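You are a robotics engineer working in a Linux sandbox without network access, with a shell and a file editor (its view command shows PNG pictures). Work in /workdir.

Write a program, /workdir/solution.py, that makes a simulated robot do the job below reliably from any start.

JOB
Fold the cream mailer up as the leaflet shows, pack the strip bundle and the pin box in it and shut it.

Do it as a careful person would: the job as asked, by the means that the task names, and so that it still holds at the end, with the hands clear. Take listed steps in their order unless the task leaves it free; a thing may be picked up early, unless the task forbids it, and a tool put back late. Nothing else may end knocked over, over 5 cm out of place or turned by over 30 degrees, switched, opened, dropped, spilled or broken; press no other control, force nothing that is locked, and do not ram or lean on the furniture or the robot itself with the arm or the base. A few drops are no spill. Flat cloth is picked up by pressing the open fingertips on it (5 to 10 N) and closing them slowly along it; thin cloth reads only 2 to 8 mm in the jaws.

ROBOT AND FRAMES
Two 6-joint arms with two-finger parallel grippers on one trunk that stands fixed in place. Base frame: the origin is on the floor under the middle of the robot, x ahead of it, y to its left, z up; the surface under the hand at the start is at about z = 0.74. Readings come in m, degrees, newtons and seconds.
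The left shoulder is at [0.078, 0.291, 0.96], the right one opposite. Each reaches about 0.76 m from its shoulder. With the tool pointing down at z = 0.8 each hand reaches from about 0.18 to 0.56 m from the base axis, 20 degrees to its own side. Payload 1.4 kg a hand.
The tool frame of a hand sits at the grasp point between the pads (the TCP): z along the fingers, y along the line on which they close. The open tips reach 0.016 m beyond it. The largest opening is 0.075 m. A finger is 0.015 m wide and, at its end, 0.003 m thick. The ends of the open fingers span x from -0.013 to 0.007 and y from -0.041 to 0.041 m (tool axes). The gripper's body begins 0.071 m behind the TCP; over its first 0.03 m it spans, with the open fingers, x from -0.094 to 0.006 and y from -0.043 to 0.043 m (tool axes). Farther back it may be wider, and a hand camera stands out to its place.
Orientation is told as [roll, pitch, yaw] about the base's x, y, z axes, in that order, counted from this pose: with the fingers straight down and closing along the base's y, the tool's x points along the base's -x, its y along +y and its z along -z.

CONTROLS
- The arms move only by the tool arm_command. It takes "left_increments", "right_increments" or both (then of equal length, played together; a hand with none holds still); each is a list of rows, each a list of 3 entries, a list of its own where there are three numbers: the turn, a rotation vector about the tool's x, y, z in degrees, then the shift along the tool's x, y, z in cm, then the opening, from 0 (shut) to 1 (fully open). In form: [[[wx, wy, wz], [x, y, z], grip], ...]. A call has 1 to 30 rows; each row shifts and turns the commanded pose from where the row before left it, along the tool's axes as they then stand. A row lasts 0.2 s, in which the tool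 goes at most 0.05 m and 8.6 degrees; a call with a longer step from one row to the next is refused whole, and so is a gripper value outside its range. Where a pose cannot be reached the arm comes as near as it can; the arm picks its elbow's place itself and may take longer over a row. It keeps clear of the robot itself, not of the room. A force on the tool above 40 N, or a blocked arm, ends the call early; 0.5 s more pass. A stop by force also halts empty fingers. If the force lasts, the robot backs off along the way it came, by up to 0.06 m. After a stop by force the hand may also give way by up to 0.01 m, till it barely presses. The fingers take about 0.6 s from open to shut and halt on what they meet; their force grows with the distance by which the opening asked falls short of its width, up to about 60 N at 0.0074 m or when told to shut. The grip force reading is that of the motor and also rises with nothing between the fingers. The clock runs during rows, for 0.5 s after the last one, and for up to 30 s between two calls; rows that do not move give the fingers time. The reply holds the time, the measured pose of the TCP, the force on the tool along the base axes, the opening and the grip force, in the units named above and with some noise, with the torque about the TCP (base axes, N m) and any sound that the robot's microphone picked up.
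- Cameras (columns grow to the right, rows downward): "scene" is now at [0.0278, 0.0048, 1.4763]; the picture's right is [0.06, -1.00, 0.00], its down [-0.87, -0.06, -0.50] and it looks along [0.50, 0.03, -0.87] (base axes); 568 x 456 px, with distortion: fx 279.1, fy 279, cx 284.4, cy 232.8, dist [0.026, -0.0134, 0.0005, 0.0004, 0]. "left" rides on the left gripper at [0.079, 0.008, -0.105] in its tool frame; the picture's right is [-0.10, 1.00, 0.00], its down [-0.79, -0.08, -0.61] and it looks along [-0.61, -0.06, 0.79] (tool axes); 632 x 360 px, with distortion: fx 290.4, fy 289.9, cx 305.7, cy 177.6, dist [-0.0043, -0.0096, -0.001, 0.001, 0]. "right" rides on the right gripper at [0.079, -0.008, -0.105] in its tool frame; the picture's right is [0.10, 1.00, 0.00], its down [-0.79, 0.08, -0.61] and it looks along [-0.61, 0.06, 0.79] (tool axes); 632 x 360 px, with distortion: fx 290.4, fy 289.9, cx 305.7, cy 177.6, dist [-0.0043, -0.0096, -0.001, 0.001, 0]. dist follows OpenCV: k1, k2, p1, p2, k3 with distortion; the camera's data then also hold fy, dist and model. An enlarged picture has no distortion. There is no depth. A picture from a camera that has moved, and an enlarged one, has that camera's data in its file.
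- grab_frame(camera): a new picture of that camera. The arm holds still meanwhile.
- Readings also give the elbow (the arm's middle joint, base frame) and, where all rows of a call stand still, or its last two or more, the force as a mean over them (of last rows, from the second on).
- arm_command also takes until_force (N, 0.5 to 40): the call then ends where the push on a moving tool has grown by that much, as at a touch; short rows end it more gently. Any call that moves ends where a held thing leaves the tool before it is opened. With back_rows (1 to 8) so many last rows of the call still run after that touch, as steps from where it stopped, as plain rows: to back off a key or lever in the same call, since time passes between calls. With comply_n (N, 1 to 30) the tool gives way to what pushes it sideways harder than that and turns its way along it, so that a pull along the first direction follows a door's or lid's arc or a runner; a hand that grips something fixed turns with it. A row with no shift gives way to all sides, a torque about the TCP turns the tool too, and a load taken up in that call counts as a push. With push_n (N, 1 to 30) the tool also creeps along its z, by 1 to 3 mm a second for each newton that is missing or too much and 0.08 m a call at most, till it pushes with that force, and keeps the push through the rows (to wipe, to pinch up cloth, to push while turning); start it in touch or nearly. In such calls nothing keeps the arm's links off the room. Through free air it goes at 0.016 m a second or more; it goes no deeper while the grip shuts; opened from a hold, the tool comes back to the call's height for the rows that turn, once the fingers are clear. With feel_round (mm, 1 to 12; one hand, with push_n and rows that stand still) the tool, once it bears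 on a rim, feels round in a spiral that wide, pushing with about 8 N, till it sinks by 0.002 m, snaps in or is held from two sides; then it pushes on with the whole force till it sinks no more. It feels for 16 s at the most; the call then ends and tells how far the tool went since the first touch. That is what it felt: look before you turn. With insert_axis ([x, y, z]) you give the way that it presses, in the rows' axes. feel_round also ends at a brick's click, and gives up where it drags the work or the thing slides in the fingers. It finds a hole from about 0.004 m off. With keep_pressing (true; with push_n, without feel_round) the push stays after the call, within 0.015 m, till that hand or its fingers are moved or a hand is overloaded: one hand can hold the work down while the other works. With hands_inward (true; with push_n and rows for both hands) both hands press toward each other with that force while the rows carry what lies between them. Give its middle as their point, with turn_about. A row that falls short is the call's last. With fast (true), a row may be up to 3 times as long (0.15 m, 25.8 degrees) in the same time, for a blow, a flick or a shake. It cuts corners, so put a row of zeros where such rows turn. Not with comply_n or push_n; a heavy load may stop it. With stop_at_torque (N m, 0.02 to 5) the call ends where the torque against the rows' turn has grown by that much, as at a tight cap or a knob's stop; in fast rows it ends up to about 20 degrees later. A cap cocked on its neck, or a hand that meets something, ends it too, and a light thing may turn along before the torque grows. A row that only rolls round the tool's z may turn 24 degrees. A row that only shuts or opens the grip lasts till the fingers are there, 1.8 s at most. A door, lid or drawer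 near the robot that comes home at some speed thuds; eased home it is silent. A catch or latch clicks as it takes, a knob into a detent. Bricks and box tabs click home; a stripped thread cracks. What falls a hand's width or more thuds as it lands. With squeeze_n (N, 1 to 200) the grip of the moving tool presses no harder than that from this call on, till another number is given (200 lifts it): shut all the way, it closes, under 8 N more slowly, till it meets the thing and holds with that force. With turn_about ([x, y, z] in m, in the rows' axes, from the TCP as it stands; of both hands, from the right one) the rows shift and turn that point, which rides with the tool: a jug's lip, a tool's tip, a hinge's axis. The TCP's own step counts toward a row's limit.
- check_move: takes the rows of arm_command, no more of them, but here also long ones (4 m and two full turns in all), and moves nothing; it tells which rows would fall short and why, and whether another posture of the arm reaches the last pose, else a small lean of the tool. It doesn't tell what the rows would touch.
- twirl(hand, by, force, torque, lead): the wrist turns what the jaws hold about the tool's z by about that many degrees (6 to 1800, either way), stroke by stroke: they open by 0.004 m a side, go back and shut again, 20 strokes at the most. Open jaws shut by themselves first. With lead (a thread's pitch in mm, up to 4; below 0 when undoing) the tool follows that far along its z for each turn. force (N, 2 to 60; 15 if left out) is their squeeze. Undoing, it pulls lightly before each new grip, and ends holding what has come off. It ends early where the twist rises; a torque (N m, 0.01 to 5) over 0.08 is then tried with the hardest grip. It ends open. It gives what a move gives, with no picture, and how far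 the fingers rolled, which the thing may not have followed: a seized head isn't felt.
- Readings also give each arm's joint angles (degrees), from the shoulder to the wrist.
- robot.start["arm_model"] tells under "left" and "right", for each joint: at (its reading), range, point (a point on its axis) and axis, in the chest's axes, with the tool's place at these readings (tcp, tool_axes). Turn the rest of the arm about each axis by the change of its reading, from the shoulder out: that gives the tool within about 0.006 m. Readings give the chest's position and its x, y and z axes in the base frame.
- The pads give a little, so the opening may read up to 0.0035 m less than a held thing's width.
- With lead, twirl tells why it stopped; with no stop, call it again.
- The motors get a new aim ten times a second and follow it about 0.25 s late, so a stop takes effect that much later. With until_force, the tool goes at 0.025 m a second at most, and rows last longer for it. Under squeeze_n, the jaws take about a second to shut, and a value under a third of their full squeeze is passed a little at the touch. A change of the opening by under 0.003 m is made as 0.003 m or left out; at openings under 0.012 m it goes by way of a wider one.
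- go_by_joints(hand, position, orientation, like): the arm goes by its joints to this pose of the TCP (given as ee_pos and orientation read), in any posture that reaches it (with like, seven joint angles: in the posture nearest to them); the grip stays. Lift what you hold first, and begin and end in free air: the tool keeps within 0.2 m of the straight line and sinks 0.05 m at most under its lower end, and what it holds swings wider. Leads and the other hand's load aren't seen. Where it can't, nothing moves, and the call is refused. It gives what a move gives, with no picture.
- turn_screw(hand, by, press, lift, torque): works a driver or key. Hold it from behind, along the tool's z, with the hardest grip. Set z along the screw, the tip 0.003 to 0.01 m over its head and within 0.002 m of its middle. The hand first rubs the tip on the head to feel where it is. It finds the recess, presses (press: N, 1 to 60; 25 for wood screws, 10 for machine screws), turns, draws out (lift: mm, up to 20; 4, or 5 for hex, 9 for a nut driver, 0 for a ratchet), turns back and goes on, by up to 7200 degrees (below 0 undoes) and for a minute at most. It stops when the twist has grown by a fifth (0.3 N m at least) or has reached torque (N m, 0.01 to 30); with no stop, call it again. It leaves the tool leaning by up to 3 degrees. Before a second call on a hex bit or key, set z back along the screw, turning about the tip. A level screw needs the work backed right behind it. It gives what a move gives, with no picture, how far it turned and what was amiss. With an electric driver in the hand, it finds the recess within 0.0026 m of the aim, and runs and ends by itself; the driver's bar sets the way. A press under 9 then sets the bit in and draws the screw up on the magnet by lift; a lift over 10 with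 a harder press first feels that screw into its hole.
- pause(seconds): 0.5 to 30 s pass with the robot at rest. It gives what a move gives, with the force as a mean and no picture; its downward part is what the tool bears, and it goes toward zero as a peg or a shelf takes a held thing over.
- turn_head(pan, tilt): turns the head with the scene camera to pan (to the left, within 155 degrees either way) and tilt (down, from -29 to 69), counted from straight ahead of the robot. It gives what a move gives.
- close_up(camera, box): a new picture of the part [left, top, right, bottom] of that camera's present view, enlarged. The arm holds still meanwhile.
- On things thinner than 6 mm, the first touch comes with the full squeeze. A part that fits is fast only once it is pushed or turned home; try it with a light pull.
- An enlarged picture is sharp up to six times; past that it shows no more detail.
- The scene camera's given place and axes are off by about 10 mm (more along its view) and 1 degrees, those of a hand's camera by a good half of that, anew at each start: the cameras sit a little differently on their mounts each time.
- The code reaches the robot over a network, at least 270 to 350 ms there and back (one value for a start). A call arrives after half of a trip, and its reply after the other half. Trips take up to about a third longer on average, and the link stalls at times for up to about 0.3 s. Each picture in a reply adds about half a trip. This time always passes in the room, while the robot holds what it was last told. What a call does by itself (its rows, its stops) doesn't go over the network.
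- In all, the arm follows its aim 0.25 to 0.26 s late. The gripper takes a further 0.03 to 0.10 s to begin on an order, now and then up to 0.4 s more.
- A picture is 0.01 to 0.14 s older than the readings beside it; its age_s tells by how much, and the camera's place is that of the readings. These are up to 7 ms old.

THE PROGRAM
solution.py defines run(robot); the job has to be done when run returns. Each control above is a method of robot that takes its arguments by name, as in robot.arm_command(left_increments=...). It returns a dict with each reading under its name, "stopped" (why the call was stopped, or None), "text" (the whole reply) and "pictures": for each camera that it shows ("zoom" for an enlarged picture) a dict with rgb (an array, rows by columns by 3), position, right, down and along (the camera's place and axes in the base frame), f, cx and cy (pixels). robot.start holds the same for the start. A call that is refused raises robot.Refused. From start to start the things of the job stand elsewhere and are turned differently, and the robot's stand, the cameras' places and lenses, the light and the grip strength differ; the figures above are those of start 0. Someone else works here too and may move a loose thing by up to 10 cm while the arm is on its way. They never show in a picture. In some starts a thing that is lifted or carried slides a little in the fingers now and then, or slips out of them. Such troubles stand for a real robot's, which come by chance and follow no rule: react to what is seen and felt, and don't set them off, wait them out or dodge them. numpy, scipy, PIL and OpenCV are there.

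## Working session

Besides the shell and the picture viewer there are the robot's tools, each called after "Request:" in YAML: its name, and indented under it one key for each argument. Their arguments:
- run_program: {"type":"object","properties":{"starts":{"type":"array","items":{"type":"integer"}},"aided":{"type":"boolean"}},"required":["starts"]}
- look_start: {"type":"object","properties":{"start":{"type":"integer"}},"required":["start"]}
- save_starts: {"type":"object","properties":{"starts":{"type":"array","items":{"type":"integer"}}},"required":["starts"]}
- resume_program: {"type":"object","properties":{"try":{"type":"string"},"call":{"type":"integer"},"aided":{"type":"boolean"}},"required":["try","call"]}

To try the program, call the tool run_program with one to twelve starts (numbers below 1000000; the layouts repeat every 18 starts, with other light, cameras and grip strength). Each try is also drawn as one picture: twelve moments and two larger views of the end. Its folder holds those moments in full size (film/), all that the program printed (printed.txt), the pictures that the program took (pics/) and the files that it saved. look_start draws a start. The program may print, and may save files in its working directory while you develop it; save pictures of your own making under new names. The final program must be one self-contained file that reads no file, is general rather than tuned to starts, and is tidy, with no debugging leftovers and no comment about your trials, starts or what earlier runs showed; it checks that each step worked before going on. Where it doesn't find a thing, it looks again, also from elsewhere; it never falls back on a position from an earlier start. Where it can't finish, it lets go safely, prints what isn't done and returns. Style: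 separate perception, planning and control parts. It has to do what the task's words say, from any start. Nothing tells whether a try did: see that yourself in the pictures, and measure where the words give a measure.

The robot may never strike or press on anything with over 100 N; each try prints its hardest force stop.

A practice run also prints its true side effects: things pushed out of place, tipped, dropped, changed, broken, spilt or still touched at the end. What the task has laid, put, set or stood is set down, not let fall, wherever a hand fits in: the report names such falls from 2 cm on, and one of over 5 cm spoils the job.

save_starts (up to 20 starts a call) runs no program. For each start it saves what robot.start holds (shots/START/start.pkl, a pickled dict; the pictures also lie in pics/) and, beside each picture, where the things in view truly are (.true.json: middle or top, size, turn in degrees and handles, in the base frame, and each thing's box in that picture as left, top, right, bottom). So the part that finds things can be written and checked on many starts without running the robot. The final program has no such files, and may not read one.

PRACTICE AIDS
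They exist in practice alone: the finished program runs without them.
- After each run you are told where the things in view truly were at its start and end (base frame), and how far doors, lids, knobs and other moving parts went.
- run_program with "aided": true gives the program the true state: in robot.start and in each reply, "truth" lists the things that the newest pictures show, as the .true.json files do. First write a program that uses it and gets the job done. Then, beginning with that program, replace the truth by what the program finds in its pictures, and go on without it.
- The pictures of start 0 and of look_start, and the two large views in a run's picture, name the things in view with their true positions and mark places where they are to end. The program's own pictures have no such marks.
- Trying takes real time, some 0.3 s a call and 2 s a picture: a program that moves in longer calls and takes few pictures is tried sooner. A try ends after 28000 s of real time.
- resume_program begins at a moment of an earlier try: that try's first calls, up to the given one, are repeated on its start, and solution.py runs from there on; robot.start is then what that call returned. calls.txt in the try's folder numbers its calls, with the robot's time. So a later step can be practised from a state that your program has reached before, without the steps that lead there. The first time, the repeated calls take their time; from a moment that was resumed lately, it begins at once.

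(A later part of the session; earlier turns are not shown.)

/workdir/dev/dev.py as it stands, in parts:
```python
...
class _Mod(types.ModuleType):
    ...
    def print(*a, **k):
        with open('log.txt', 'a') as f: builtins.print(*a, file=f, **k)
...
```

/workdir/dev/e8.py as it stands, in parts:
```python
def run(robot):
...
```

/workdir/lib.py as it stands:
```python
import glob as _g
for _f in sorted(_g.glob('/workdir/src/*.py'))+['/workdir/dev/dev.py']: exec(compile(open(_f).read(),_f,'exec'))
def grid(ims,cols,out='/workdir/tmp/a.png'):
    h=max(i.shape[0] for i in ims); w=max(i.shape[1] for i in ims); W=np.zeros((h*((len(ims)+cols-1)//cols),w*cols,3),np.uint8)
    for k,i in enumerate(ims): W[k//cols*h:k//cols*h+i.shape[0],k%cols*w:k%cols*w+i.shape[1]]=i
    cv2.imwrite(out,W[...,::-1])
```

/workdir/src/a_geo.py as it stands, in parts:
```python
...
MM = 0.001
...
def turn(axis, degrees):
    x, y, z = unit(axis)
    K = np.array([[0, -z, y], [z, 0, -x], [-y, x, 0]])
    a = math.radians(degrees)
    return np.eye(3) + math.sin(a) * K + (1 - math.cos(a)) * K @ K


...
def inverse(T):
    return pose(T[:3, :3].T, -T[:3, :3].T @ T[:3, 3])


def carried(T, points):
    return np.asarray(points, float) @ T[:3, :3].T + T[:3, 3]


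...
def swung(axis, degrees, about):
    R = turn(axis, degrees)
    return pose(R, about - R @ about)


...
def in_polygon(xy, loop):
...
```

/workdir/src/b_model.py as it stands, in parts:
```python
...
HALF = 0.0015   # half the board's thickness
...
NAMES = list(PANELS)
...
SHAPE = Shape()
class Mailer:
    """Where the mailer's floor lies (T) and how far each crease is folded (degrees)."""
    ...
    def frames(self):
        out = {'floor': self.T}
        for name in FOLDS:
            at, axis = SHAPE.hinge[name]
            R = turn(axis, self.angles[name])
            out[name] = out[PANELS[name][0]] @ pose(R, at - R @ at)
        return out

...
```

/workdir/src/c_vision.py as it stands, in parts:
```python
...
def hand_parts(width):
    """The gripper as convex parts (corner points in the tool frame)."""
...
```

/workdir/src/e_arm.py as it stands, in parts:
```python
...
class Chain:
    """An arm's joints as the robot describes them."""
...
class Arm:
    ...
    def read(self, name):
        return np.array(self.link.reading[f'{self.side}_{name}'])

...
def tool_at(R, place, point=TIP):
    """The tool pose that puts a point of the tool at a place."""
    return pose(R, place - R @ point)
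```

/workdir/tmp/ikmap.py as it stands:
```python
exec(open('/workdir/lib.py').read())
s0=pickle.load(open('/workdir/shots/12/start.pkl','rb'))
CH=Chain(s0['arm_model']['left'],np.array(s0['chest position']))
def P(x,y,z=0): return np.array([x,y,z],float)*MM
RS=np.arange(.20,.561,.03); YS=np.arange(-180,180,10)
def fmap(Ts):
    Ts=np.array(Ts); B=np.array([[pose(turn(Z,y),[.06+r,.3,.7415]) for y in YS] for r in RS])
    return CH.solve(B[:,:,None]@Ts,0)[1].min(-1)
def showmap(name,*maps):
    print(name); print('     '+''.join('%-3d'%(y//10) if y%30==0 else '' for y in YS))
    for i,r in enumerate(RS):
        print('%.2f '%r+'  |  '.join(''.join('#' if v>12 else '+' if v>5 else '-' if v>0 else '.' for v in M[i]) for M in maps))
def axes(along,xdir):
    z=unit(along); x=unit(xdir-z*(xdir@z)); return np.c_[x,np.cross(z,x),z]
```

```bash
cd /workdir; cat > last.sh <<'E'
#!/bin/bash
# last.sh [n]: log of the newest run(s)
cd /workdir; p=$(ls runs | tail -1 | cut -d_ -f1); for d in runs/${p}_*; do echo "=== $d"; cut -c1-${W:-200} $d/log.txt | tail -${1:-100}; tail -${2:-3} $d/printed.txt | cut -c1-250; done
E
chmod +x last.sh; ./last.sh
```

```text
=== runs/022_start12
resumed from /workdir/states/219.5_0.3704_0.1205_0.8397.pkl 0.00022360679774996675
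   look [(125, 127)] [-0.12 -0.24  0.03  5.17  0.16  0.97] {'front': 76.7}
153 in         miss [ 0.4  1.8 -1. ] [ 0.2 -0.   0.4] F [ 0.2 -0.2  0.8] w 0.0297 g 0.0 front=77 | [0.397, 0.213, 0.742] 9.0 t0
154 grip       miss [-1.1  3.  -1.9] [0.3 0.2 0.1] F [-1.5  0.8  0.5] w 0.0021 g 51.2 front=76 | [0.396, 0.214, 0.742] 9.0 t0
155 turn 100   miss [-1.3  2.4 -2.3] [0.6 0.3 0.3] F [ 5.8 -2.5  1. ] w 0.0021 g 50.8 front=99 | [0.396, 0.216, 0.742] 9.0 t0
156 turn 115   miss [-1.5  2.9 -2.9] [1.1 0.5 0.4] F [ 1.1 -2.5  4.8] w 0.0021 g 51.2 front=114 | [0.395, 0.217, 0.741] 9.0 t0
157 turn 130   miss [-1.7  3.2 -3.2] [0.9 0.5 0.2] F [-2.1  0.4  7.3] w 0.0021 g 51.3 front=129 | [0.395, 0.217, 0.741] 9.0 t0
158 turn 131   miss [-1.5  3.5 -2.9] [1.  0.3 0.4] F [0.4 0.3 6.8] w 0.0021 g 51.1 front=130 | [0.395, 0.217, 0.741] 9.0 t0
159 turn 131   miss [-1.9  3.5 -3.4] [1.1 0.4 0.4] F [0.7 0.7 7.8] w 0.0021 g 50.6 front=130 | [0.395, 0.217, 0.741] 9.0 t0
160 turn 131   miss [-1.9  3.5 -3.3] [1.2 0.4 0.4] F [0.9 0.6 8.1] w 0.0021 g 50.8 front=130 | [0.395, 0.217, 0.741] 9.0 t0
161 held       miss [-2.3  3.5 -3.5] [1.2 0.4 0.4] F [1.2 1.3 8. ] w 0.0021 g 51.0 front=130 | [0.395, 0.217, 0.741] 9.0 t0
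162 away 130 1 miss [-0.5  0.5  0.2] [0.3 0.2 0.2] F [-0.2  0.7 -2.8] w 0.0301 g 0.0 front=77 | [0.395, 0.217, 0.742] 9.0 t0
REST 130 1 77.1
   look [(108, 109)] [ 0.03  0.08  0.2  -5.11  4.86 -0.71] {'front': 77.1}
165 in         miss [-0.6  1.4 -1.1] [0.2 0.1 0.3] F [-1.1  0.5  2.4] w 0.0301 g 0.0 front=77 | [0.395, 0.217, 0.742] 9.0 t0
166 grip       miss [ 0.1  1.1 -1.2] [0.1 0.  0.1] F [-0.7 -0.8  2.2] w 0.0021 g 51.5 front=77 | [0.395, 0.218, 0.741] 9.0 t0
167 turn 100   miss [ 0.1  0.3 -1.3] [ 0.3  0.  -0. ] F [ 1.4 -2.8  1.8] w 0.0021 g 50.4 front=100 | [0.395, 0.218, 0.742] 9.0 t0
168 turn 115   miss [-1.8  2.8 -2.8] [0.7 0.3 0.3] F [ 1.2 -0.2  9. ] w 0.0021 g 51.0 front=114 | [0.393, 0.221, 0.741] 9.0 t0
169 turn 130   miss [-1.5  3.2 -2.3] [1.2 0.3 0.2] F [2.6 0.5 6.3] w 0.0021 g 50.9 front=129 | [0.393, 0.222, 0.741] 9.0 t0
170 turn 131   miss [-0.9  3.7 -2.5] [1.2 0.5 0.4] F [-0.3  0.2  8.3] w 0.0021 g 50.8 front=130 | [0.393, 0.222, 0.741] 9.0 t0
171 turn 131   miss [-1.5  4.2 -2.8] [1.1 0.6 0.5] F [ 0.  -0.1  8.5] w 0.0021 g 51.4 front=130 | [0.393, 0.222, 0.741] 9.0 t0
172 turn 131   miss [-1.5  3.5 -2.6] [1.1 0.4 0.3] F [0.8 0.8 8.1] w 0.0021 g 51.2 front=130 | [0.393, 0.222, 0.741] 9.0 t0
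173 held       miss [-1.4  3.8 -2.8] [1.1 0.4 0.3] F [-0.6  0.8  8.2] w 0.0021 g 50.8 front=130 | [0.393, 0.222, 0.741] 9.0 t0
174 away 130 30 miss [ 0.8  1.6 -0.8] [ 0.4  0.1 -0. ] F [ 0.2  0.4 -2.3] w 0.0297 g 0.1 front=77 | [0.393, 0.221, 0.742] 9.0 t0
REST 130 30 77.1
   look [(107, 108)] [ 0.01  0.06 -0.15 -1.82  4.58 -0.37] {'front': 77.1}
177 in         miss [-0.4  0.9 -0.5] [ 0.4  0.1 -0. ] F [-1.  -0.3  2.9] w 0.0297 g 0.1 front=77 | [0.393, 0.221, 0.742] 9.0 t0
178 grip       miss [ 0.3  1.1 -1. ] [0.1 0.1 0.1] F [-1.7  1.9  1.6] w 0.0021 g 51.0 front=77 | [0.393, 0.223, 0.742] 9.0 t0
179 turn 100   miss [-0.   1.4 -1.1] [ 0.5 -0.   0.3] F [-1.1 -1.8  0.8] w 0.0021 g 50.7 front=99 | [0.392, 0.224, 0.742] 9.0 t0
180 turn 115   miss [-1.2  2.  -2.3] [0.7 0.3 0.1] F [-0.6 -1.6  7.4] w 0.0021 g 50.7 front=114 | [0.392, 0.225, 0.741] 9.0 t0
181 turn 130   miss [-1.5  2.6 -2.5] [0.6 0.4 0.2] F [-0.5  0.5  8.5] w 0.0021 g 50.6 front=130 | [0.392, 0.226, 0.741] 9.0 t0
182 turn 130   miss [-1.4  2.7 -2.6] [1.1 0.5 0.2] F [0.2 0.6 9.1] w 0.0021 g 50.8 front=130 | [0.392, 0.226, 0.741] 9.0 t0
183 turn 131   miss [-1.2  2.8 -2.5] [0.7 0.3 0.3] F [1.2 0.3 7.4] w 0.0021 g 50.8 front=130 | [0.391, 0.226, 0.741] 9.0 t0
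184 turn 130   miss [-0.6  3.4 -2.1] [0.4 0.2 0.5] F [0.7 1.7 3.6] w 0.0021 g 50.7 front=130 | [0.391, 0.226, 0.741] 9.0 t0
185 held       miss [-1.3  2.9 -2.2] [0.6 0.2 0.4] F [-0.1  1.3  4.7] w 0.0021 g 51.5 front=130 | [0.391, 0.225, 0.741] 9.0 t0
186 held       miss [-1.   2.7 -2.2] [0.7 0.2 0.3] F [-0.1  0.2  4.6] w 0.0021 g 50.8 front=130 | [0.391, 0.225, 0.741] 9.0 t0
187 held       miss [-0.9  2.9 -2. ] [0.8 0.2 0.4] F [0.5 1.  4.5] w 0.0021 g 50.7 front=130 | [0.391, 0.225, 0.741] 9.0 t0
188 away 130 90 miss [-0.5  0.8 -0.2] [0.3 0.2 0.2] F [ 0.4  0.6 -3.3] w 0.0297 g 0.1 front=77 | [0.391, 0.226, 0.742] 9.0 t0
REST 130 90 77.1
   look [(109, 109)] [ 0.   -0.02 -0.22 -0.81  4.16  0.08] {'front': 77.1}
191 in         miss [-0.4  1.4 -0.4] [ 0.4 -0.1  0. ] F [-0.6  0.3  2.5] w 0.0297 g 0.0 front=77 | [0.391, 0.226, 0.742] 9.0 t0
192 grip       miss [-1.5  2.5 -2.5] [0.6 0.4 0. ] F [-1.   0.1  0.8] w 0.0021 g 51.4 front=76 | [0.391, 0.228, 0.742] 9.0 t0
193 turn 100   miss [-2.   2.2 -2.4] [0.9 0.3 0. ] F [ 0.5 -1.2 -0.9] w 0.0021 g 51.0 front=99 | [0.39, 0.23, 0.742] 9.0 t0
194 turn 115   miss [-3.1  3.2 -3.5] [1.3 0.8 0.3] F [-0.4 -0.2  6.4] w 0.0021 g 50.7 front=114 | [0.389, 0.231, 0.741] 9.0 t0
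195 turn 140   miss [-3.3  3.1 -3. ] [1.2 0.5 0.1] F [-0.5 -0.5  9.2] w 0.0021 g 50.4 front=138 ear_f+=-3 ear_f-=-3 | [0.389, 0.232, 0.741] 9.0 t0
196 turn 142   miss [-2.7  2.6 -3.3] [1.1 0.4 0.2] F [ 0.2  3.  10.6] w 0.0021 g 51.3 front=140 ear_f+=-7 ear_f-=-7 | [0.39, 0.231, 0.741] 9.0 t0
197 turn 141   miss [-2.2  3.  -2.8] [0.9 0.3 0.3] F [0.3 1.4 6.7] w 0.0021 g 51.2 front=140 ear_f+=-8 ear_f-=-8 | [0.39, 0.231, 0.741] 9.0 t0
198 turn 141   miss [-2.4  3.1 -2.9] [1.  0.4 0.5] F [-0.1  1.3  2.3] w 0.0021 g 50.8 front=140 ear_f+=-8 ear_f-=-8 | [0.39, 0.231, 0.741] 9.0 t0
199 held       miss [-2.1  3.1 -2.5] [1.2 0.3 0.5] F [0.8 0.8 2.2] w 0.0021 g 50.7 front=140 ear_f+=-8 ear_f-=-8 | [0.39, 0.231, 0.741] 9.0 t0
200 away 140 30 miss [-0.2 -0.4 -0.8] [0.2 0.2 0.3] F [-0.1  0.8 -1.9] w 0.0297 g 0.0 front=83 ear_f+=-1 ear_f-=-1 | [0.39, 0.23, 0.742] 9.0 t0
REST 140 30 83.3
== checkpoint front1: call 201
```

```bash
cd /workdir
cat >> tmp/ikmap.py <<'E'
from scipy.spatial import ConvexHull
PARTN=['A1','A2','A3','A4','B1','B2','B3','B4','rack','motor','cam','stalk']
def cloud(step=2.0):
    out={}
    for n in NAMES:
        o=SHAPE.outline[n]; lo,hi=o.min(0),o.max(0)
        g=np.stack(np.meshgrid(np.arange(lo[0],hi[0],step*MM),np.arange(lo[1],hi[1],step*MM)),-1).reshape(-1,2); g=g[in_polygon(g,o)]
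        e=[a+s*(b-a) for a,b in zip(o,np.roll(o,-1,0)) for s in np.linspace(0,1,int(np.linalg.norm(b-a)/MM)+2)]
        g=np.r_[g,e]; out[n]=np.r_[np.c_[g,0*g[:,0]+HALF],np.c_[g,0*g[:,0]-HALF]]
    return out
CLOUD=cloud(3)
def clear(T,w,angles,limit=6,box=np.eye(4)):
    """pairs closer than limit mm. fingers: +y = P, -y = N"""
    fr=Mailer(box,angles).frames(); W=inverse(T); res=[]
    pts={n:carried(W@fr[n],CLOUD[n]) for n in NAMES}
    for k,part in enumerate(hand_parts(w)):
        nm=['P1','P2','P3','P4','N1','N2','N3','N4','rack','motor','cam','stalk'][k]
        E=ConvexHull(part).equations; lo,hi=part.min(0)-limit*MM,part.max(0)+limit*MM
        z=(carried(T,part)[:,2].min()+HALF)/MM
        if z<limit: res.append((nm,'table',z))
        for n,p in pts.items():
            p=p[np.all((p>lo)&(p<hi),1)]
            if len(p):
                d=(p@E[:,:3].T+E[:,3]).max(1).min()/MM
                if d<limit: res.append((nm,n,d))
    return ' '.join(f'{a}:{b}={d:.0f}' for a,b,d in res)
E
cat > tmp/m2.py <<'E'
exec(open('/workdir/tmp/ikmap.py').read())
def bf(s,beta,x0,h0,a,lead=0):
    al=-s*X*np.sin(np.radians(beta))-Y*np.cos(np.radians(beta))
    return swung(X,a,P(0,56.5))@tool_at(turn(X,lead)@axes(al,-s*X),P(s*x0,56.5+h0))
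for beta,x0,h0 in ((13,127,20),(8,132,20),(18,122,22)):
    showmap(f'back fork beta {beta}: left | right',*[fmap([bf(s,beta,x0,h0,a) for a in np.linspace(45,140,6)]) for s in (-1,1)])
    for a in (45,90,140): print(a,clear(bf(1,beta,x0,h0,a),.003,{'back':a,'front':83}))
E
python3 tmp/m2.py
```

```text
back fork beta 13: left | right
     -18-15-12-9 -6 -3 0  3  6  9  12 15 
0.20 -..........--...........-##+++---+++  |  ......--..........-+++---+++##-.....
0.23 ............-...........-+++-......-  |  ......-............-......-+++-.....
0.26 .........................--.........  |  ............................--......
0.29 .........................-..........  |  .............................-......
0.32 ....................................  |  ....................................
0.35 ....................................  |  ....................................
0.38 ....................................  |  ....................................
0.41 ....................................  |  ....................................
0.44 ....................................  |  ....................................
0.47 ....................................  |  ....................................
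0.50 ....................................  |  ....................................
0.53 ....................................  |  ....................................
0.56 ....................................  |  ....................................
45 P1:ear_b+=0 P2:ear_b+=1 N1:ear_b+=0 N2:ear_b+=1 cam:lid=-13 cam:tuck=-13 cam:wing+=-4 stalk:lid=4 stalk:wing+=4
90 P1:ear_b+=0 P2:ear_b+=1 N1:ear_b+=0 N2:ear_b+=1 cam:lid=-13 cam:tuck=-13 cam:wing+=-4 stalk:lid=4 stalk:wing+=4
140 P1:ear_b+=0 P2:ear_b+=1 N1:ear_b+=0 N1:outer+=6 N2:ear_b+=1 rack:ear_f+=-2 cam:lid=-13 cam:tuck=-13 cam:wing+=-4 stalk:lid=4 stalk:wing+=4
back fork beta 8: left | right
     -18-15-12-9 -6 -3 0  3  6  9  12 15 
0.20 +-.........-............-+##++++++##  |  .......-.........-+##++++++##+-.....
0.23 -........................-++--..--++  |  ..................-++--..--++-......
0.26 .........................---.......-  |  ...................-.......---......
0.29 ....................................  |  ....................................
0.32 ....................................  |  ....................................
0.35 ....................................  |  ....................................
0.38 ....................................  |  ....................................
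0.41 ....................................  |  ....................................
0.44 ....................................  |  ....................................
0.47 ....................................  |  ....................................
0.50 ....................................  |  ....................................
0.53 ....................................  |  ....................................
0.56 ....................................  |  ....................................
45 P1:ear_b+=0 P2:ear_b+=1 N1:ear_b+=0 N2:ear_b+=1 rack:wing+=5 cam:lid=-12 cam:tuck=-8 cam:wing+=3 stalk:lid=-2 stalk:tuck=3 stalk:wing+=-2
90 P1:ear_b+=0 P2:ear_b+=1 N1:ear_b+=0 N2:ear_b+=1 rack:wing+=5 cam:lid=-12 cam:tuck=-8 cam:wing+=3 stalk:lid=-2 stalk:tuck=3 stalk:wing+=-2
140 P1:ear_b+=0 P2:ear_b+=1 N1:ear_b+=0 N2:ear_b+=1 rack:ear_f+=-4 rack:wing+=5 cam:lid=-12 cam:tuck=-8 cam:wing+=3 stalk:lid=-2 stalk:tuck=3 stalk:wing+=-2
back fork beta 18: left | right
     -18-15-12-9 -6 -3 0  3  6  9  12 15 
0.20 ...........-+..........-+##++--...--  |  ......+-...........--...--++##+.....
0.23 ............-...........+#+-........  |  ......-....................-+#+.....
0.26 .........................+-.........  |  ............................-+......
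0.29 .........................-..........  |  .............................-......
0.32 ....................................  |  ....................................
0.35 ....................................  |  ....................................
0.38 ....................................  |  ....................................
0.41 ....................................  |  ....................................
0.44 ....................................  |  ....................................
0.47 ....................................  |  ....................................
0.50 ....................................  |  ....................................
0.53 ....................................  |  ....................................
0.56 ....................................  |  ....................................
45 P1:ear_b+=0 P2:ear_b+=1 N1:ear_b+=0 N2:ear_b+=1 cam:lid=-11 cam:tuck=-10 cam:wing+=-5
90 P1:ear_b+=0 P2:ear_b+=1 N1:ear_b+=0 N2:ear_b+=1 cam:lid=-11 cam:tuck=-10 cam:wing+=-5
140 P1:ear_b+=0 P2:ear_b+=1 N1:ear_b+=0 N2:ear_b+=1 rack:ear_f+=0 cam:lid=-11 cam:tuck=-10 cam:wing+=-5
```

```bash
cd /workdir && ls && wc -l src/*.py dev/*.py
```

```text
__pycache__
dev
last.sh
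lib.py
mk.sh
pics
runs
shots
solution.py
src
start0
states
tmp
tools.py
  105 src/a_geo.py
  106 src/b_model.py
  198 src/c_vision.py
  225 src/e_arm.py
   89 dev/base.py
   23 dev/cal0.py
   70 dev/dev.py
   21 dev/e1.py
   29 dev/e2.py
    8 dev/e3.py
   23 dev/e4.py
   30 dev/e5.py
   17 dev/e6.py
   28 dev/e7.py
   22 dev/e8.py
  104 dev/model.py
  176 dev/vision.py
 1274 total
```

```bash
cd /workdir && cat src/a_geo.py src/b_model.py
```

```text
import math
import re
from collections import namedtuple

import cv2
import numpy as np
from scipy.ndimage import map_coordinates
from scipy.optimize import least_squares
from scipy.spatial.transform import Rotation

MM = 0.001
X, Y, Z = np.eye(3)


class Trouble(Exception):
    """A step cannot be carried on as planned."""


# ================================================================ geometry

def unit(v):
    v = np.asarray(v, float)
    return v / np.linalg.norm(v)


def turn(axis, degrees):
    x, y, z = unit(axis)
    K = np.array([[0, -z, y], [z, 0, -x], [-y, x, 0]])
    a = math.radians(degrees)
    return np.eye(3) + math.sin(a) * K + (1 - math.cos(a)) * K @ K


def turn_vector(R):
    return Rotation.from_matrix(R).as_rotvec()


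def angle_between(A, B):
    return math.degrees(np.linalg.norm(turn_vector(A[:3, :3].T @ B[:3, :3])))


def wrapped(degrees):
    return (degrees + 180) % 360 - 180


def pose(R, p):
    T = np.eye(4)
    T[:3, :3], T[:3, 3] = R, p
    return T


def inverse(T):
    return pose(T[:3, :3].T, -T[:3, :3].T @ T[:3, 3])


def carried(T, points):
    return np.asarray(points, float) @ T[:3, :3].T + T[:3, 3]


def shifted(T, by):
    return pose(T[:3, :3], T[:3, 3] + by)


def swung(axis, degrees, about):
    R = turn(axis, degrees)
    return pose(R, about - R @ about)


def between(A, B, share):
    R = A[:3, :3] @ Rotation.from_rotvec(share * turn_vector(A[:3, :3].T @ B[:3, :3])).as_matrix()
    return pose(R, A[:3, 3] + share * (B[:3, 3] - A[:3, 3]))


def twist(d, about):
    """The motion made of a small turn d[:3] about a point and a shift d[3:]."""
    R = Rotation.from_rotvec(d[:3]).as_matrix()
    return pose(R, about - R @ about + d[3:])


def untwist(A, B, about):
    """The turn about a point and the shift that take pose B to pose A."""
    D = A @ inverse(B)
    return np.r_[turn_vector(D[:3, :3]), carried(D, about) - about]


def spread(degrees, mm):
    """Standard deviations of a pose: three turns, three shifts."""
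    return np.r_[np.radians(np.broadcast_to(degrees, 3)), MM * np.broadcast_to(mm, 3)]


def heading(v):
    return math.degrees(math.atan2(v[1], v[0]))


def level(degrees):
    return turn(Z, degrees)[:, 0]


def in_polygon(xy, loop):
    a, b = loop[None], np.roll(loop, -1, 0)[None]
    x, y = xy[:, :1], xy[:, 1:2]
    spans = (a[..., 1] > y) != (b[..., 1] > y)
    cross = a[..., 0] + (y - a[..., 1]) * (b[..., 0] - a[..., 0]) / (b[..., 1] - a[..., 1] + 1e-12)
    return np.sum(spans & (x < cross), 1) % 2 == 1


# ================================================================ the mailer
HALF = 0.0015   # half the board's thickness


def _arc(cx, cy, rx, ry, a0, a1, n):
    return [(cx + rx * math.cos(a), cy + ry * math.sin(a)) for a in np.radians(np.linspace(a0, a1, n))]


def _mirror(pts):
    return [(-x, y) for x, y in pts]


def _panels():
    """name -> (parent, hinge point, hinge axis, outline in mm, indices of outline edges that are creases)."""
    notch = _arc(0, -115, 11, 11, 180, 0, 7)
    tuck = [(77.4, 225.3)] + _arc(53.4, 253.9, 24, 24, 0, 90, 5)
    out = {
        'floor': (None, (0, 0), (1, 0), [(-93.3, -56.5), (93.3, -56.5), (93.3, 56.5), (-93.3, 56.5)], (0, 1, 2, 3)),
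        'front': ('floor', (0, -56.5), (-1, 0), [(-90, -56.5), (-90, -115)] + notch + [(90, -115), (90, -56.5)], (-1,)),
        'back': ('floor', (0, 56.5), (1, 0), [(90, 56.5), (90, 115.6), (-90, 115.6), (-90, 56.5)], (1, -1)),
        'lid': ('back', (0, 115.6), (1, 0), [(82, 115.6), (82, 225.3), (-82, 225.3), (-82, 115.6)], (0, 1, 2, 3)),
        'tuck': ('lid', (0, 225.3), (1, 0), tuck + _mirror(tuck)[::-1], (-1,)),
    }
    ear = [(89.8, 59.6), (138.2, 59.6), (142, 63.2), (142, 97.6), (117, 111.4), (89.8, 113.4)]
    side = {
        'ear_f': ('front', 89.8, [(x, -y) for x, y in ear], (-1,)),
        'ear_b': ('back', 89.8, ear, (-1,)),
        'outer': ('floor', 93.3, [(93.3, -58), (152.2, -58), (152.2, 58), (93.3, 58)], (1, 3)),
        'top': ('outer', 152.2, [(152.2, -53.8), (158.8, -53.5), (158.8, 53.5), (152.2, 53.8)], (1, 3)),
        'inner': ('top', 158.8, [(158.8, -53.5), (215.7, -50.8), (215.7, 50.8), (158.8, 53.5)], (-1,)),
        'wing': ('lid', 82, [(82, 117.6), (90, 119.4), (99.5, 123.8), (109.5, 132.4), (120, 144.7), (131.8, 165),
                             (131.8, 201), (82, 218.7)], (-1,)),
    }
    for s, tag in ((1, '+'), (-1, '-')):
        for name, (parent, x, pts, creases) in side.items():
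            parent += tag if parent in side else ''
            out[name + tag] = (parent, (s * x, 0), (0, -s), pts if s > 0 else _mirror(pts), creases)
    return out


PANELS = _panels()
NAMES = list(PANELS)
FOLDS = NAMES[1:]
SLOTS = [[(sx * 84.6, sy * 18.0), (sx * 89.2, sy * 18.0), (sx * 89.2, sy * 41.4), (sx * 84.6, sy * 41.4)]
         for sx in (1, -1) for sy in (1, -1)]


class Shape:
    """Outlines of the panels in metres, with the points along their cut edges that the pictures are matched to."""

    def __init__(self):
        self.outline, self.hinge, self.below = {}, {}, {}
        points, normals, owners = [], [], []
        for k, (name, (parent, at, axis, outline, creases)) in enumerate(PANELS.items()):
            self.outline[name] = np.array(outline, float) / 1000
            self.hinge[name] = (np.r_[np.array(at) / 1000, 0], np.r_[np.array(axis, float), 0])
            self.below[name] = self.below[parent] + [name] if parent else []
            loops = [(self.outline[name], [c % len(outline) for c in creases], 1)]
            if name == 'floor':
                loops += [(np.array(slot) / 1000, [0, 2], -1) for slot in SLOTS]
            if name in ('front', 'back'):
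                loops[0][1].extend([0, len(outline) - 2])
            for loop, skip, side in loops:
                nxt = np.roll(loop, -1, 0)
                side *= np.sign(np.sum(loop[:, 0] * nxt[:, 1] - loop[:, 1] * nxt[:, 0]))
                for i, (a, b) in enumerate(zip(loop, nxt)):
                    if i in skip:
                        continue
                    length = np.linalg.norm(b - a)
                    count = max(1, round(length / 0.006))
                    for s in (np.arange(count) + 0.5) / count:
                        points.append(np.r_[a + s * (b - a), 0])
                        normals.append(side * np.array([b[1] - a[1], a[0] - b[0], 0]) / length)
                        owners.append(k)
        self.points, self.normals, self.owners = np.array(points), np.array(normals), np.array(owners)
        self.moved_by = np.array([[fold in self.below[name] for fold in FOLDS] for name in NAMES])


SHAPE = Shape()


class Mailer:
    """Where the mailer's floor lies (T) and how far each crease is folded (degrees)."""

    def __init__(self, T, angles=None):
        self.T = T.copy()
        self.angles = {name: 0.0 for name in FOLDS}
        self.angles.update(angles or {})

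    def with_angles(self, changes):
        return Mailer(self.T, {**self.angles, **changes})

    def frames(self):
        out = {'floor': self.T}
        for name in FOLDS:
            at, axis = SHAPE.hinge[name]
            R = turn(axis, self.angles[name])
            out[name] = out[PANELS[name][0]] @ pose(R, at - R @ at)
        return out

    def at(self, x, y, z=0.0, panel='floor'):
        """The place of a point given in mm on the flat blank, carried along by a panel."""
        T = self.T if panel == 'floor' else self.frames()[panel]
        return T[:3, :3] @ np.array([x, y, z]) / 1000 + T[:3, 3]
```

```bash
cd /workdir && cat src/c_vision.py
```

```text
# ================================================================ perception

class View:
    """A picture, with its camera's lens and pose (x right, y down, z along)."""

    def __init__(self, picture):
        self.rgb = np.asarray(picture['rgb'])
        U, _, V = np.linalg.svd(np.c_[picture['right'], picture['down'], picture['along']])
        self.told = pose(U @ V, picture['position'])
        self.T = self.told.copy()
        self.f = np.array([picture['f'], picture.get('fy', picture['f'])], float)
        self.c = np.array([picture['cx'], picture['cy']], float)
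        self.dist = np.array(picture.get('dist', np.zeros(5)), float)
        self.size = np.array(self.rgb.shape[1::-1])
        self.smooth = cv2.GaussianBlur(self.rgb.astype(np.float32), (0, 0), 0.7)
        self.light = np.log(self.smooth[..., 0] + 25)
        self.hidden = np.zeros(self.rgb.shape[:2], bool)
        self.spread = spread(1e-4, 1e-3)

    def local(self, points):
        return (points - self.T[:3, 3]) @ self.T[:3, :3]

    def pixel(self, C):
        z = np.maximum(C[..., 2], 1e-3)
        x, y = np.clip(C[..., 0] / z, -1.6, 1.6), np.clip(C[..., 1] / z, -1.6, 1.6)
        k1, k2, p1, p2, k3 = self.dist
        r2 = x * x + y * y
        k = 1 + r2 * (k1 + r2 * (k2 + r2 * k3))
        xy = np.stack([x * k + 2 * p1 * x * y + p2 * (r2 + 2 * x * x),
                       y * k + p1 * (r2 + 2 * y * y) + 2 * p2 * x * y], -1)
        return xy * self.f + self.c

    def project(self, points):
        return self.pixel(self.local(points))

    def rays(self, uv):
        uv = np.asarray(uv, float)
        C = np.concatenate([(uv - self.c) / self.f, np.ones(uv.shape[:-1] + (1,))], -1)
        for _ in range(5):
            C[..., :2] += (uv - self.pixel(C)) / self.f
        return C @ self.T[:3, :3].T

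    def on_plane(self, uv, z):
        d = self.rays(uv)
        return self.T[:3, 3] + d * ((z - self.T[2, 3]) / d[..., 2:])

    def sample(self, image, uv):
        return map_coordinates(image, [uv[..., 1], uv[..., 0]], order=1, mode='nearest')

    def open_at(self, uv, margin=3):
        inside = np.all((uv > margin) & (uv < self.size - 1 - margin), -1)
        ij = np.clip(np.rint(uv).astype(int), 0, self.size - 1)
        return inside & ~self.hidden[ij[..., 1], ij[..., 0]]

    def slope(self, points, normals):
        """How far each point moves along its image normal (pixels) for a shift of the point (m)."""
        C, n = self.local(points), normals * self.f
        return (np.c_[n, -np.sum(n * C[:, :2], 1) / C[:, 2]] / C[:, 2:]) @ self.T[:3, :3].T

    def hide(self, points, margin=3):
        """Marks the hull of some points as hidden."""
        points = points[self.local(points)[:, 2] > 0.004]
        if len(points) > 2:
            mask = np.zeros(self.hidden.shape, np.uint8)
            hull = cv2.convexHull(np.rint(self.project(points)).astype(np.int32))
            cv2.fillConvexPoly(mask, hull, 1)
            cv2.polylines(mask, [hull], True, 1, 2 * margin + 1)
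            self.hidden |= mask > 0


def find_edges(view, image, uv, normals, reach):
    """Along each normal, the offset in pixels of the best high-to-low step, and whether there is one."""
    s = np.arange(-reach - 1, reach + 1.01, 0.5)
    line = uv[:, None] + normals[:, None] * s[None, :, None]
    across = normals[:, None, ::-1] * [1, -1]
    value = sum(view.sample(image, line + k * across) for k in (-1.5, 0, 1.5)) / 3
    drop = value[:, :-4] - value[:, 4:]
    s = s[2:-2]
    peak = (drop[:, 1:-1] >= drop[:, :-2]) & (drop[:, 1:-1] >= drop[:, 2:]) & view.open_at(line[:, 3:-3])
    score = np.where(peak, np.minimum(drop[:, 1:-1], 0.2) * np.exp(-0.5 * (s[1:-1] / reach) ** 2), 0)
    k = score.argmax(1) + 1
    i = np.arange(len(k))
    a, b, c = drop[i, k - 1], drop[i, k], drop[i, k + 1]
    fine = np.clip(0.5 * (a - c) / np.minimum(a - 2 * b + c, -1e-9), -0.5, 0.5)
    return s[k] + 0.5 * fine, score.max(1) > 0.03


def robust_step(J, errors, H0, pull, reach):
    """One step of a fit that discounts stray edges; gives the step and its information matrix."""
    step = np.zeros(len(H0))
    for scale in (reach, 0.5 * reach, 0.3 * reach, 0.3 * reach):
        w = 1 / (1 + ((errors - J @ step) / max(scale, 0.7)) ** 2) ** 2 / max(1.0, 0.4 * reach) ** 2
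        H = H0 + J.T @ (J * w[:, None])
        step = np.linalg.solve(H, J.T @ (w * errors) - H0 @ pull)
    return step, H


# The outline of one finger as the hand's camera sees it: tool x, distance from the pad, tool z (mm).
FINGER_OUTLINE = np.array([(-45, 1.7, -29), (-7.2, 0, 16), (6, 0, 16), (6, 2.6, 16), (6.1, 7.3, -10.6), (6.6, 24.5, -52.9)])
TIP = np.array([0, 0, 0.016])


def fit_mount(view, mount, width):
    """The camera's pose in the tool frame, from where the open fingers show. None if they do not."""
    cuts = [(i, (k + 0.5) / count) for i, count in enumerate((14, 4, 1, 10, 14)) for k in range(count)]
    along = np.array([FINGER_OUTLINE[i + 1] - FINGER_OUTLINE[i] for i, _ in cuts]) * MM
    points = np.array([FINGER_OUTLINE[i] * MM + s * d for (i, s), d in zip(cuts, along)]) + Y * width / 2
    points, along = np.r_[points, points * [1, -1, 1]], np.r_[along, along * [-1, 1, -1]]
    dark = -np.log(view.smooth.mean(2) + 60)
    H0 = np.diag(spread(0.5, 6) ** -2)
    view.T = mount.copy()
    for reach in (30, 25, 20, 14, 10, 6, 4, 3, 2, 2):
        uv = view.project(points)
        t = view.project(points + 0.01 * along) - uv
        normals = t[:, ::-1] * [1, -1] / np.linalg.norm(t, axis=1, keepdims=True)
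        normals *= np.sign(normals[25, 0])
        offset, ok = find_edges(view, dark, uv, normals, reach)
        g = view.slope(points, normals)
        step, _ = robust_step(-np.c_[np.cross(points - TIP, g), g][ok], offset[ok], H0, untwist(view.T, mount, TIP), reach)
        view.T = twist(step, TIP) @ view.T
    return view.T.copy() if np.mean(ok & (np.abs(offset) < 1.2)) > 0.8 else None


def block(x, y, z):
    return np.array([(a, b, c) for a in x for b in y for c in z], float) * MM


def hand_parts(width):
    """The gripper as convex parts (corner points in the tool frame)."""
    sections = [(16, -7.2, 0, 2.6), (-10.6, -29.5, 1, 7.3), (-38, -53, 2, 18.5), (-56, -94, 2.5, 25), (-64, -94, 2.5, 25)]
    rings = [block((back, 6.3), (inner, outer), (z,)) + Y * width / 2 for z, back, inner, outer in sections]
    finger = [np.r_[a, b] for a, b in zip(rings, rings[1:])]
    rack = max(48, width / 2 / MM + 25)
    return finger + [part * [1, -1, 1] for part in finger] + [
        block((-96, 8), (-rack, rack), (-62, -92)), block((-74, -14), (-30, 30), (-92, -190)),
        block((72, 98), (-14, 14), (-100, -130)), block((-14, 72), (-8, 8), (-116, -130))]


def edge_points(mailer, view):
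    """The cut edges as a view should show them: places, pixels, outward image normals, owners."""
    frames = mailer.frames()
    F = np.array([frames[name] for name in NAMES])[SHAPE.owners]
    eye = view.T[:3, 3]
    P = np.einsum('nij,nj->ni', F[:, :3, :3], SHAPE.points) + F[:, :3, 3]
    ray = P - eye
    facing = -np.sum(ray * F[:, :3, 2], 1) / np.linalg.norm(ray, axis=1)
    P = P + F[:, :3, 2] * (HALF * np.sign(facing))[:, None]
    out = np.einsum('nij,nj->ni', F[:, :3, :3], SHAPE.normals)
    uv = view.project(P)
    ok = view.open_at(uv) & (view.local(P)[:, 2] > 0.03) & (np.abs(facing) > 0.08)
    for k, name in enumerate(NAMES):
        W = inverse(frames[name])
        e, q = carried(W, eye), carried(W, P)
        near = np.flatnonzero(ok & (SHAPE.owners != k) & (q[:, 2] * np.sign(e[2]) < 0.5 * HALF))
        s = (e[2] - HALF * np.sign(e[2])) / (e[2] - q[near, 2])
        ok[near[in_polygon(e[:2] + s[:, None] * (q[near, :2] - e[:2]), SHAPE.outline[name])]] = False
    along = view.project(P + 0.001 * np.cross(F[:, :3, 2], out)) - uv
    n = along[:, ::-1] * [1, -1] / (np.linalg.norm(along, axis=1, keepdims=True) + 1e-9)
    n *= np.sign(np.sum(n * (view.project(P + 0.001 * out) - uv), 1))[:, None]
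    return P[ok], uv[ok], n[ok], SHAPE.owners[ok]


def fit_mailer(start, views, box_spread, angle_spread, reaches=(10, 6, 4, 3, 2, 2)):
    """Moves the mailer, its creases and the cameras till the cut edges lie on those in the pictures."""
    m = Mailer(start.T, start.angles)
    nf = len(FOLDS)
    size = 6 + nf + 6 * len(views)
    sd = np.concatenate([box_spread, np.radians([angle_spread.get(name, 0.01) for name in FOLDS])] + [v.spread for v in views])
    first = [v.T.copy() for v in views]
    for reach in reaches:
        frames = m.frames()
        pull = np.concatenate([untwist(m.T, start.T, m.T[:3, 3]), np.radians([m.angles[k] - start.angles[k] for k in FOLDS])]
                              + [untwist(v.T, T, v.T[:3, 3]) for v, T in zip(views, first)])
        rows, errors, m.support = [], [], []
        for i, v in enumerate(views):
            P, uv, n, owner = edge_points(m, v)
            offset, ok = find_edges(v, v.light, uv, n, reach) if len(P) else (np.zeros(0), np.zeros(0, bool))
            m.support.append((int(np.sum(ok & (np.abs(offset) < 1.2))), len(ok)))
            P, n, owner = P[ok], n[ok], owner[ok]
            g = v.slope(P, n)
            J = np.zeros((len(P), size))
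            J[:, :6] = np.c_[np.cross(P - m.T[:3, 3], g), g]
            for j, name in enumerate(FOLDS):
                T, (at, axis) = frames[name], SHAPE.hinge[name]
                J[:, 6 + j] = SHAPE.moved_by[owner, j] * (np.cross(P - carried(T, at), g) @ (T[:3, :3] @ axis))
            J[:, 6 + nf + 6 * i:12 + nf + 6 * i] = -np.c_[np.cross(P - v.T[:3, 3], g), g]
            rows.append(J)
            errors.append(offset[ok])
        step, H = robust_step(np.vstack(rows), np.concatenate(errors), np.diag(sd ** -2), pull, reach)
        m.T = twist(step[:6], m.T[:3, 3]) @ m.T
        for j, name in enumerate(FOLDS):
            m.angles[name] += math.degrees(step[6 + j])
        for i, v in enumerate(views):
            v.T = twist(step[6 + nf + 6 * i:12 + nf + 6 * i], v.T[:3, 3]) @ v.T
    m.cov = np.linalg.inv(H)
    return m
```

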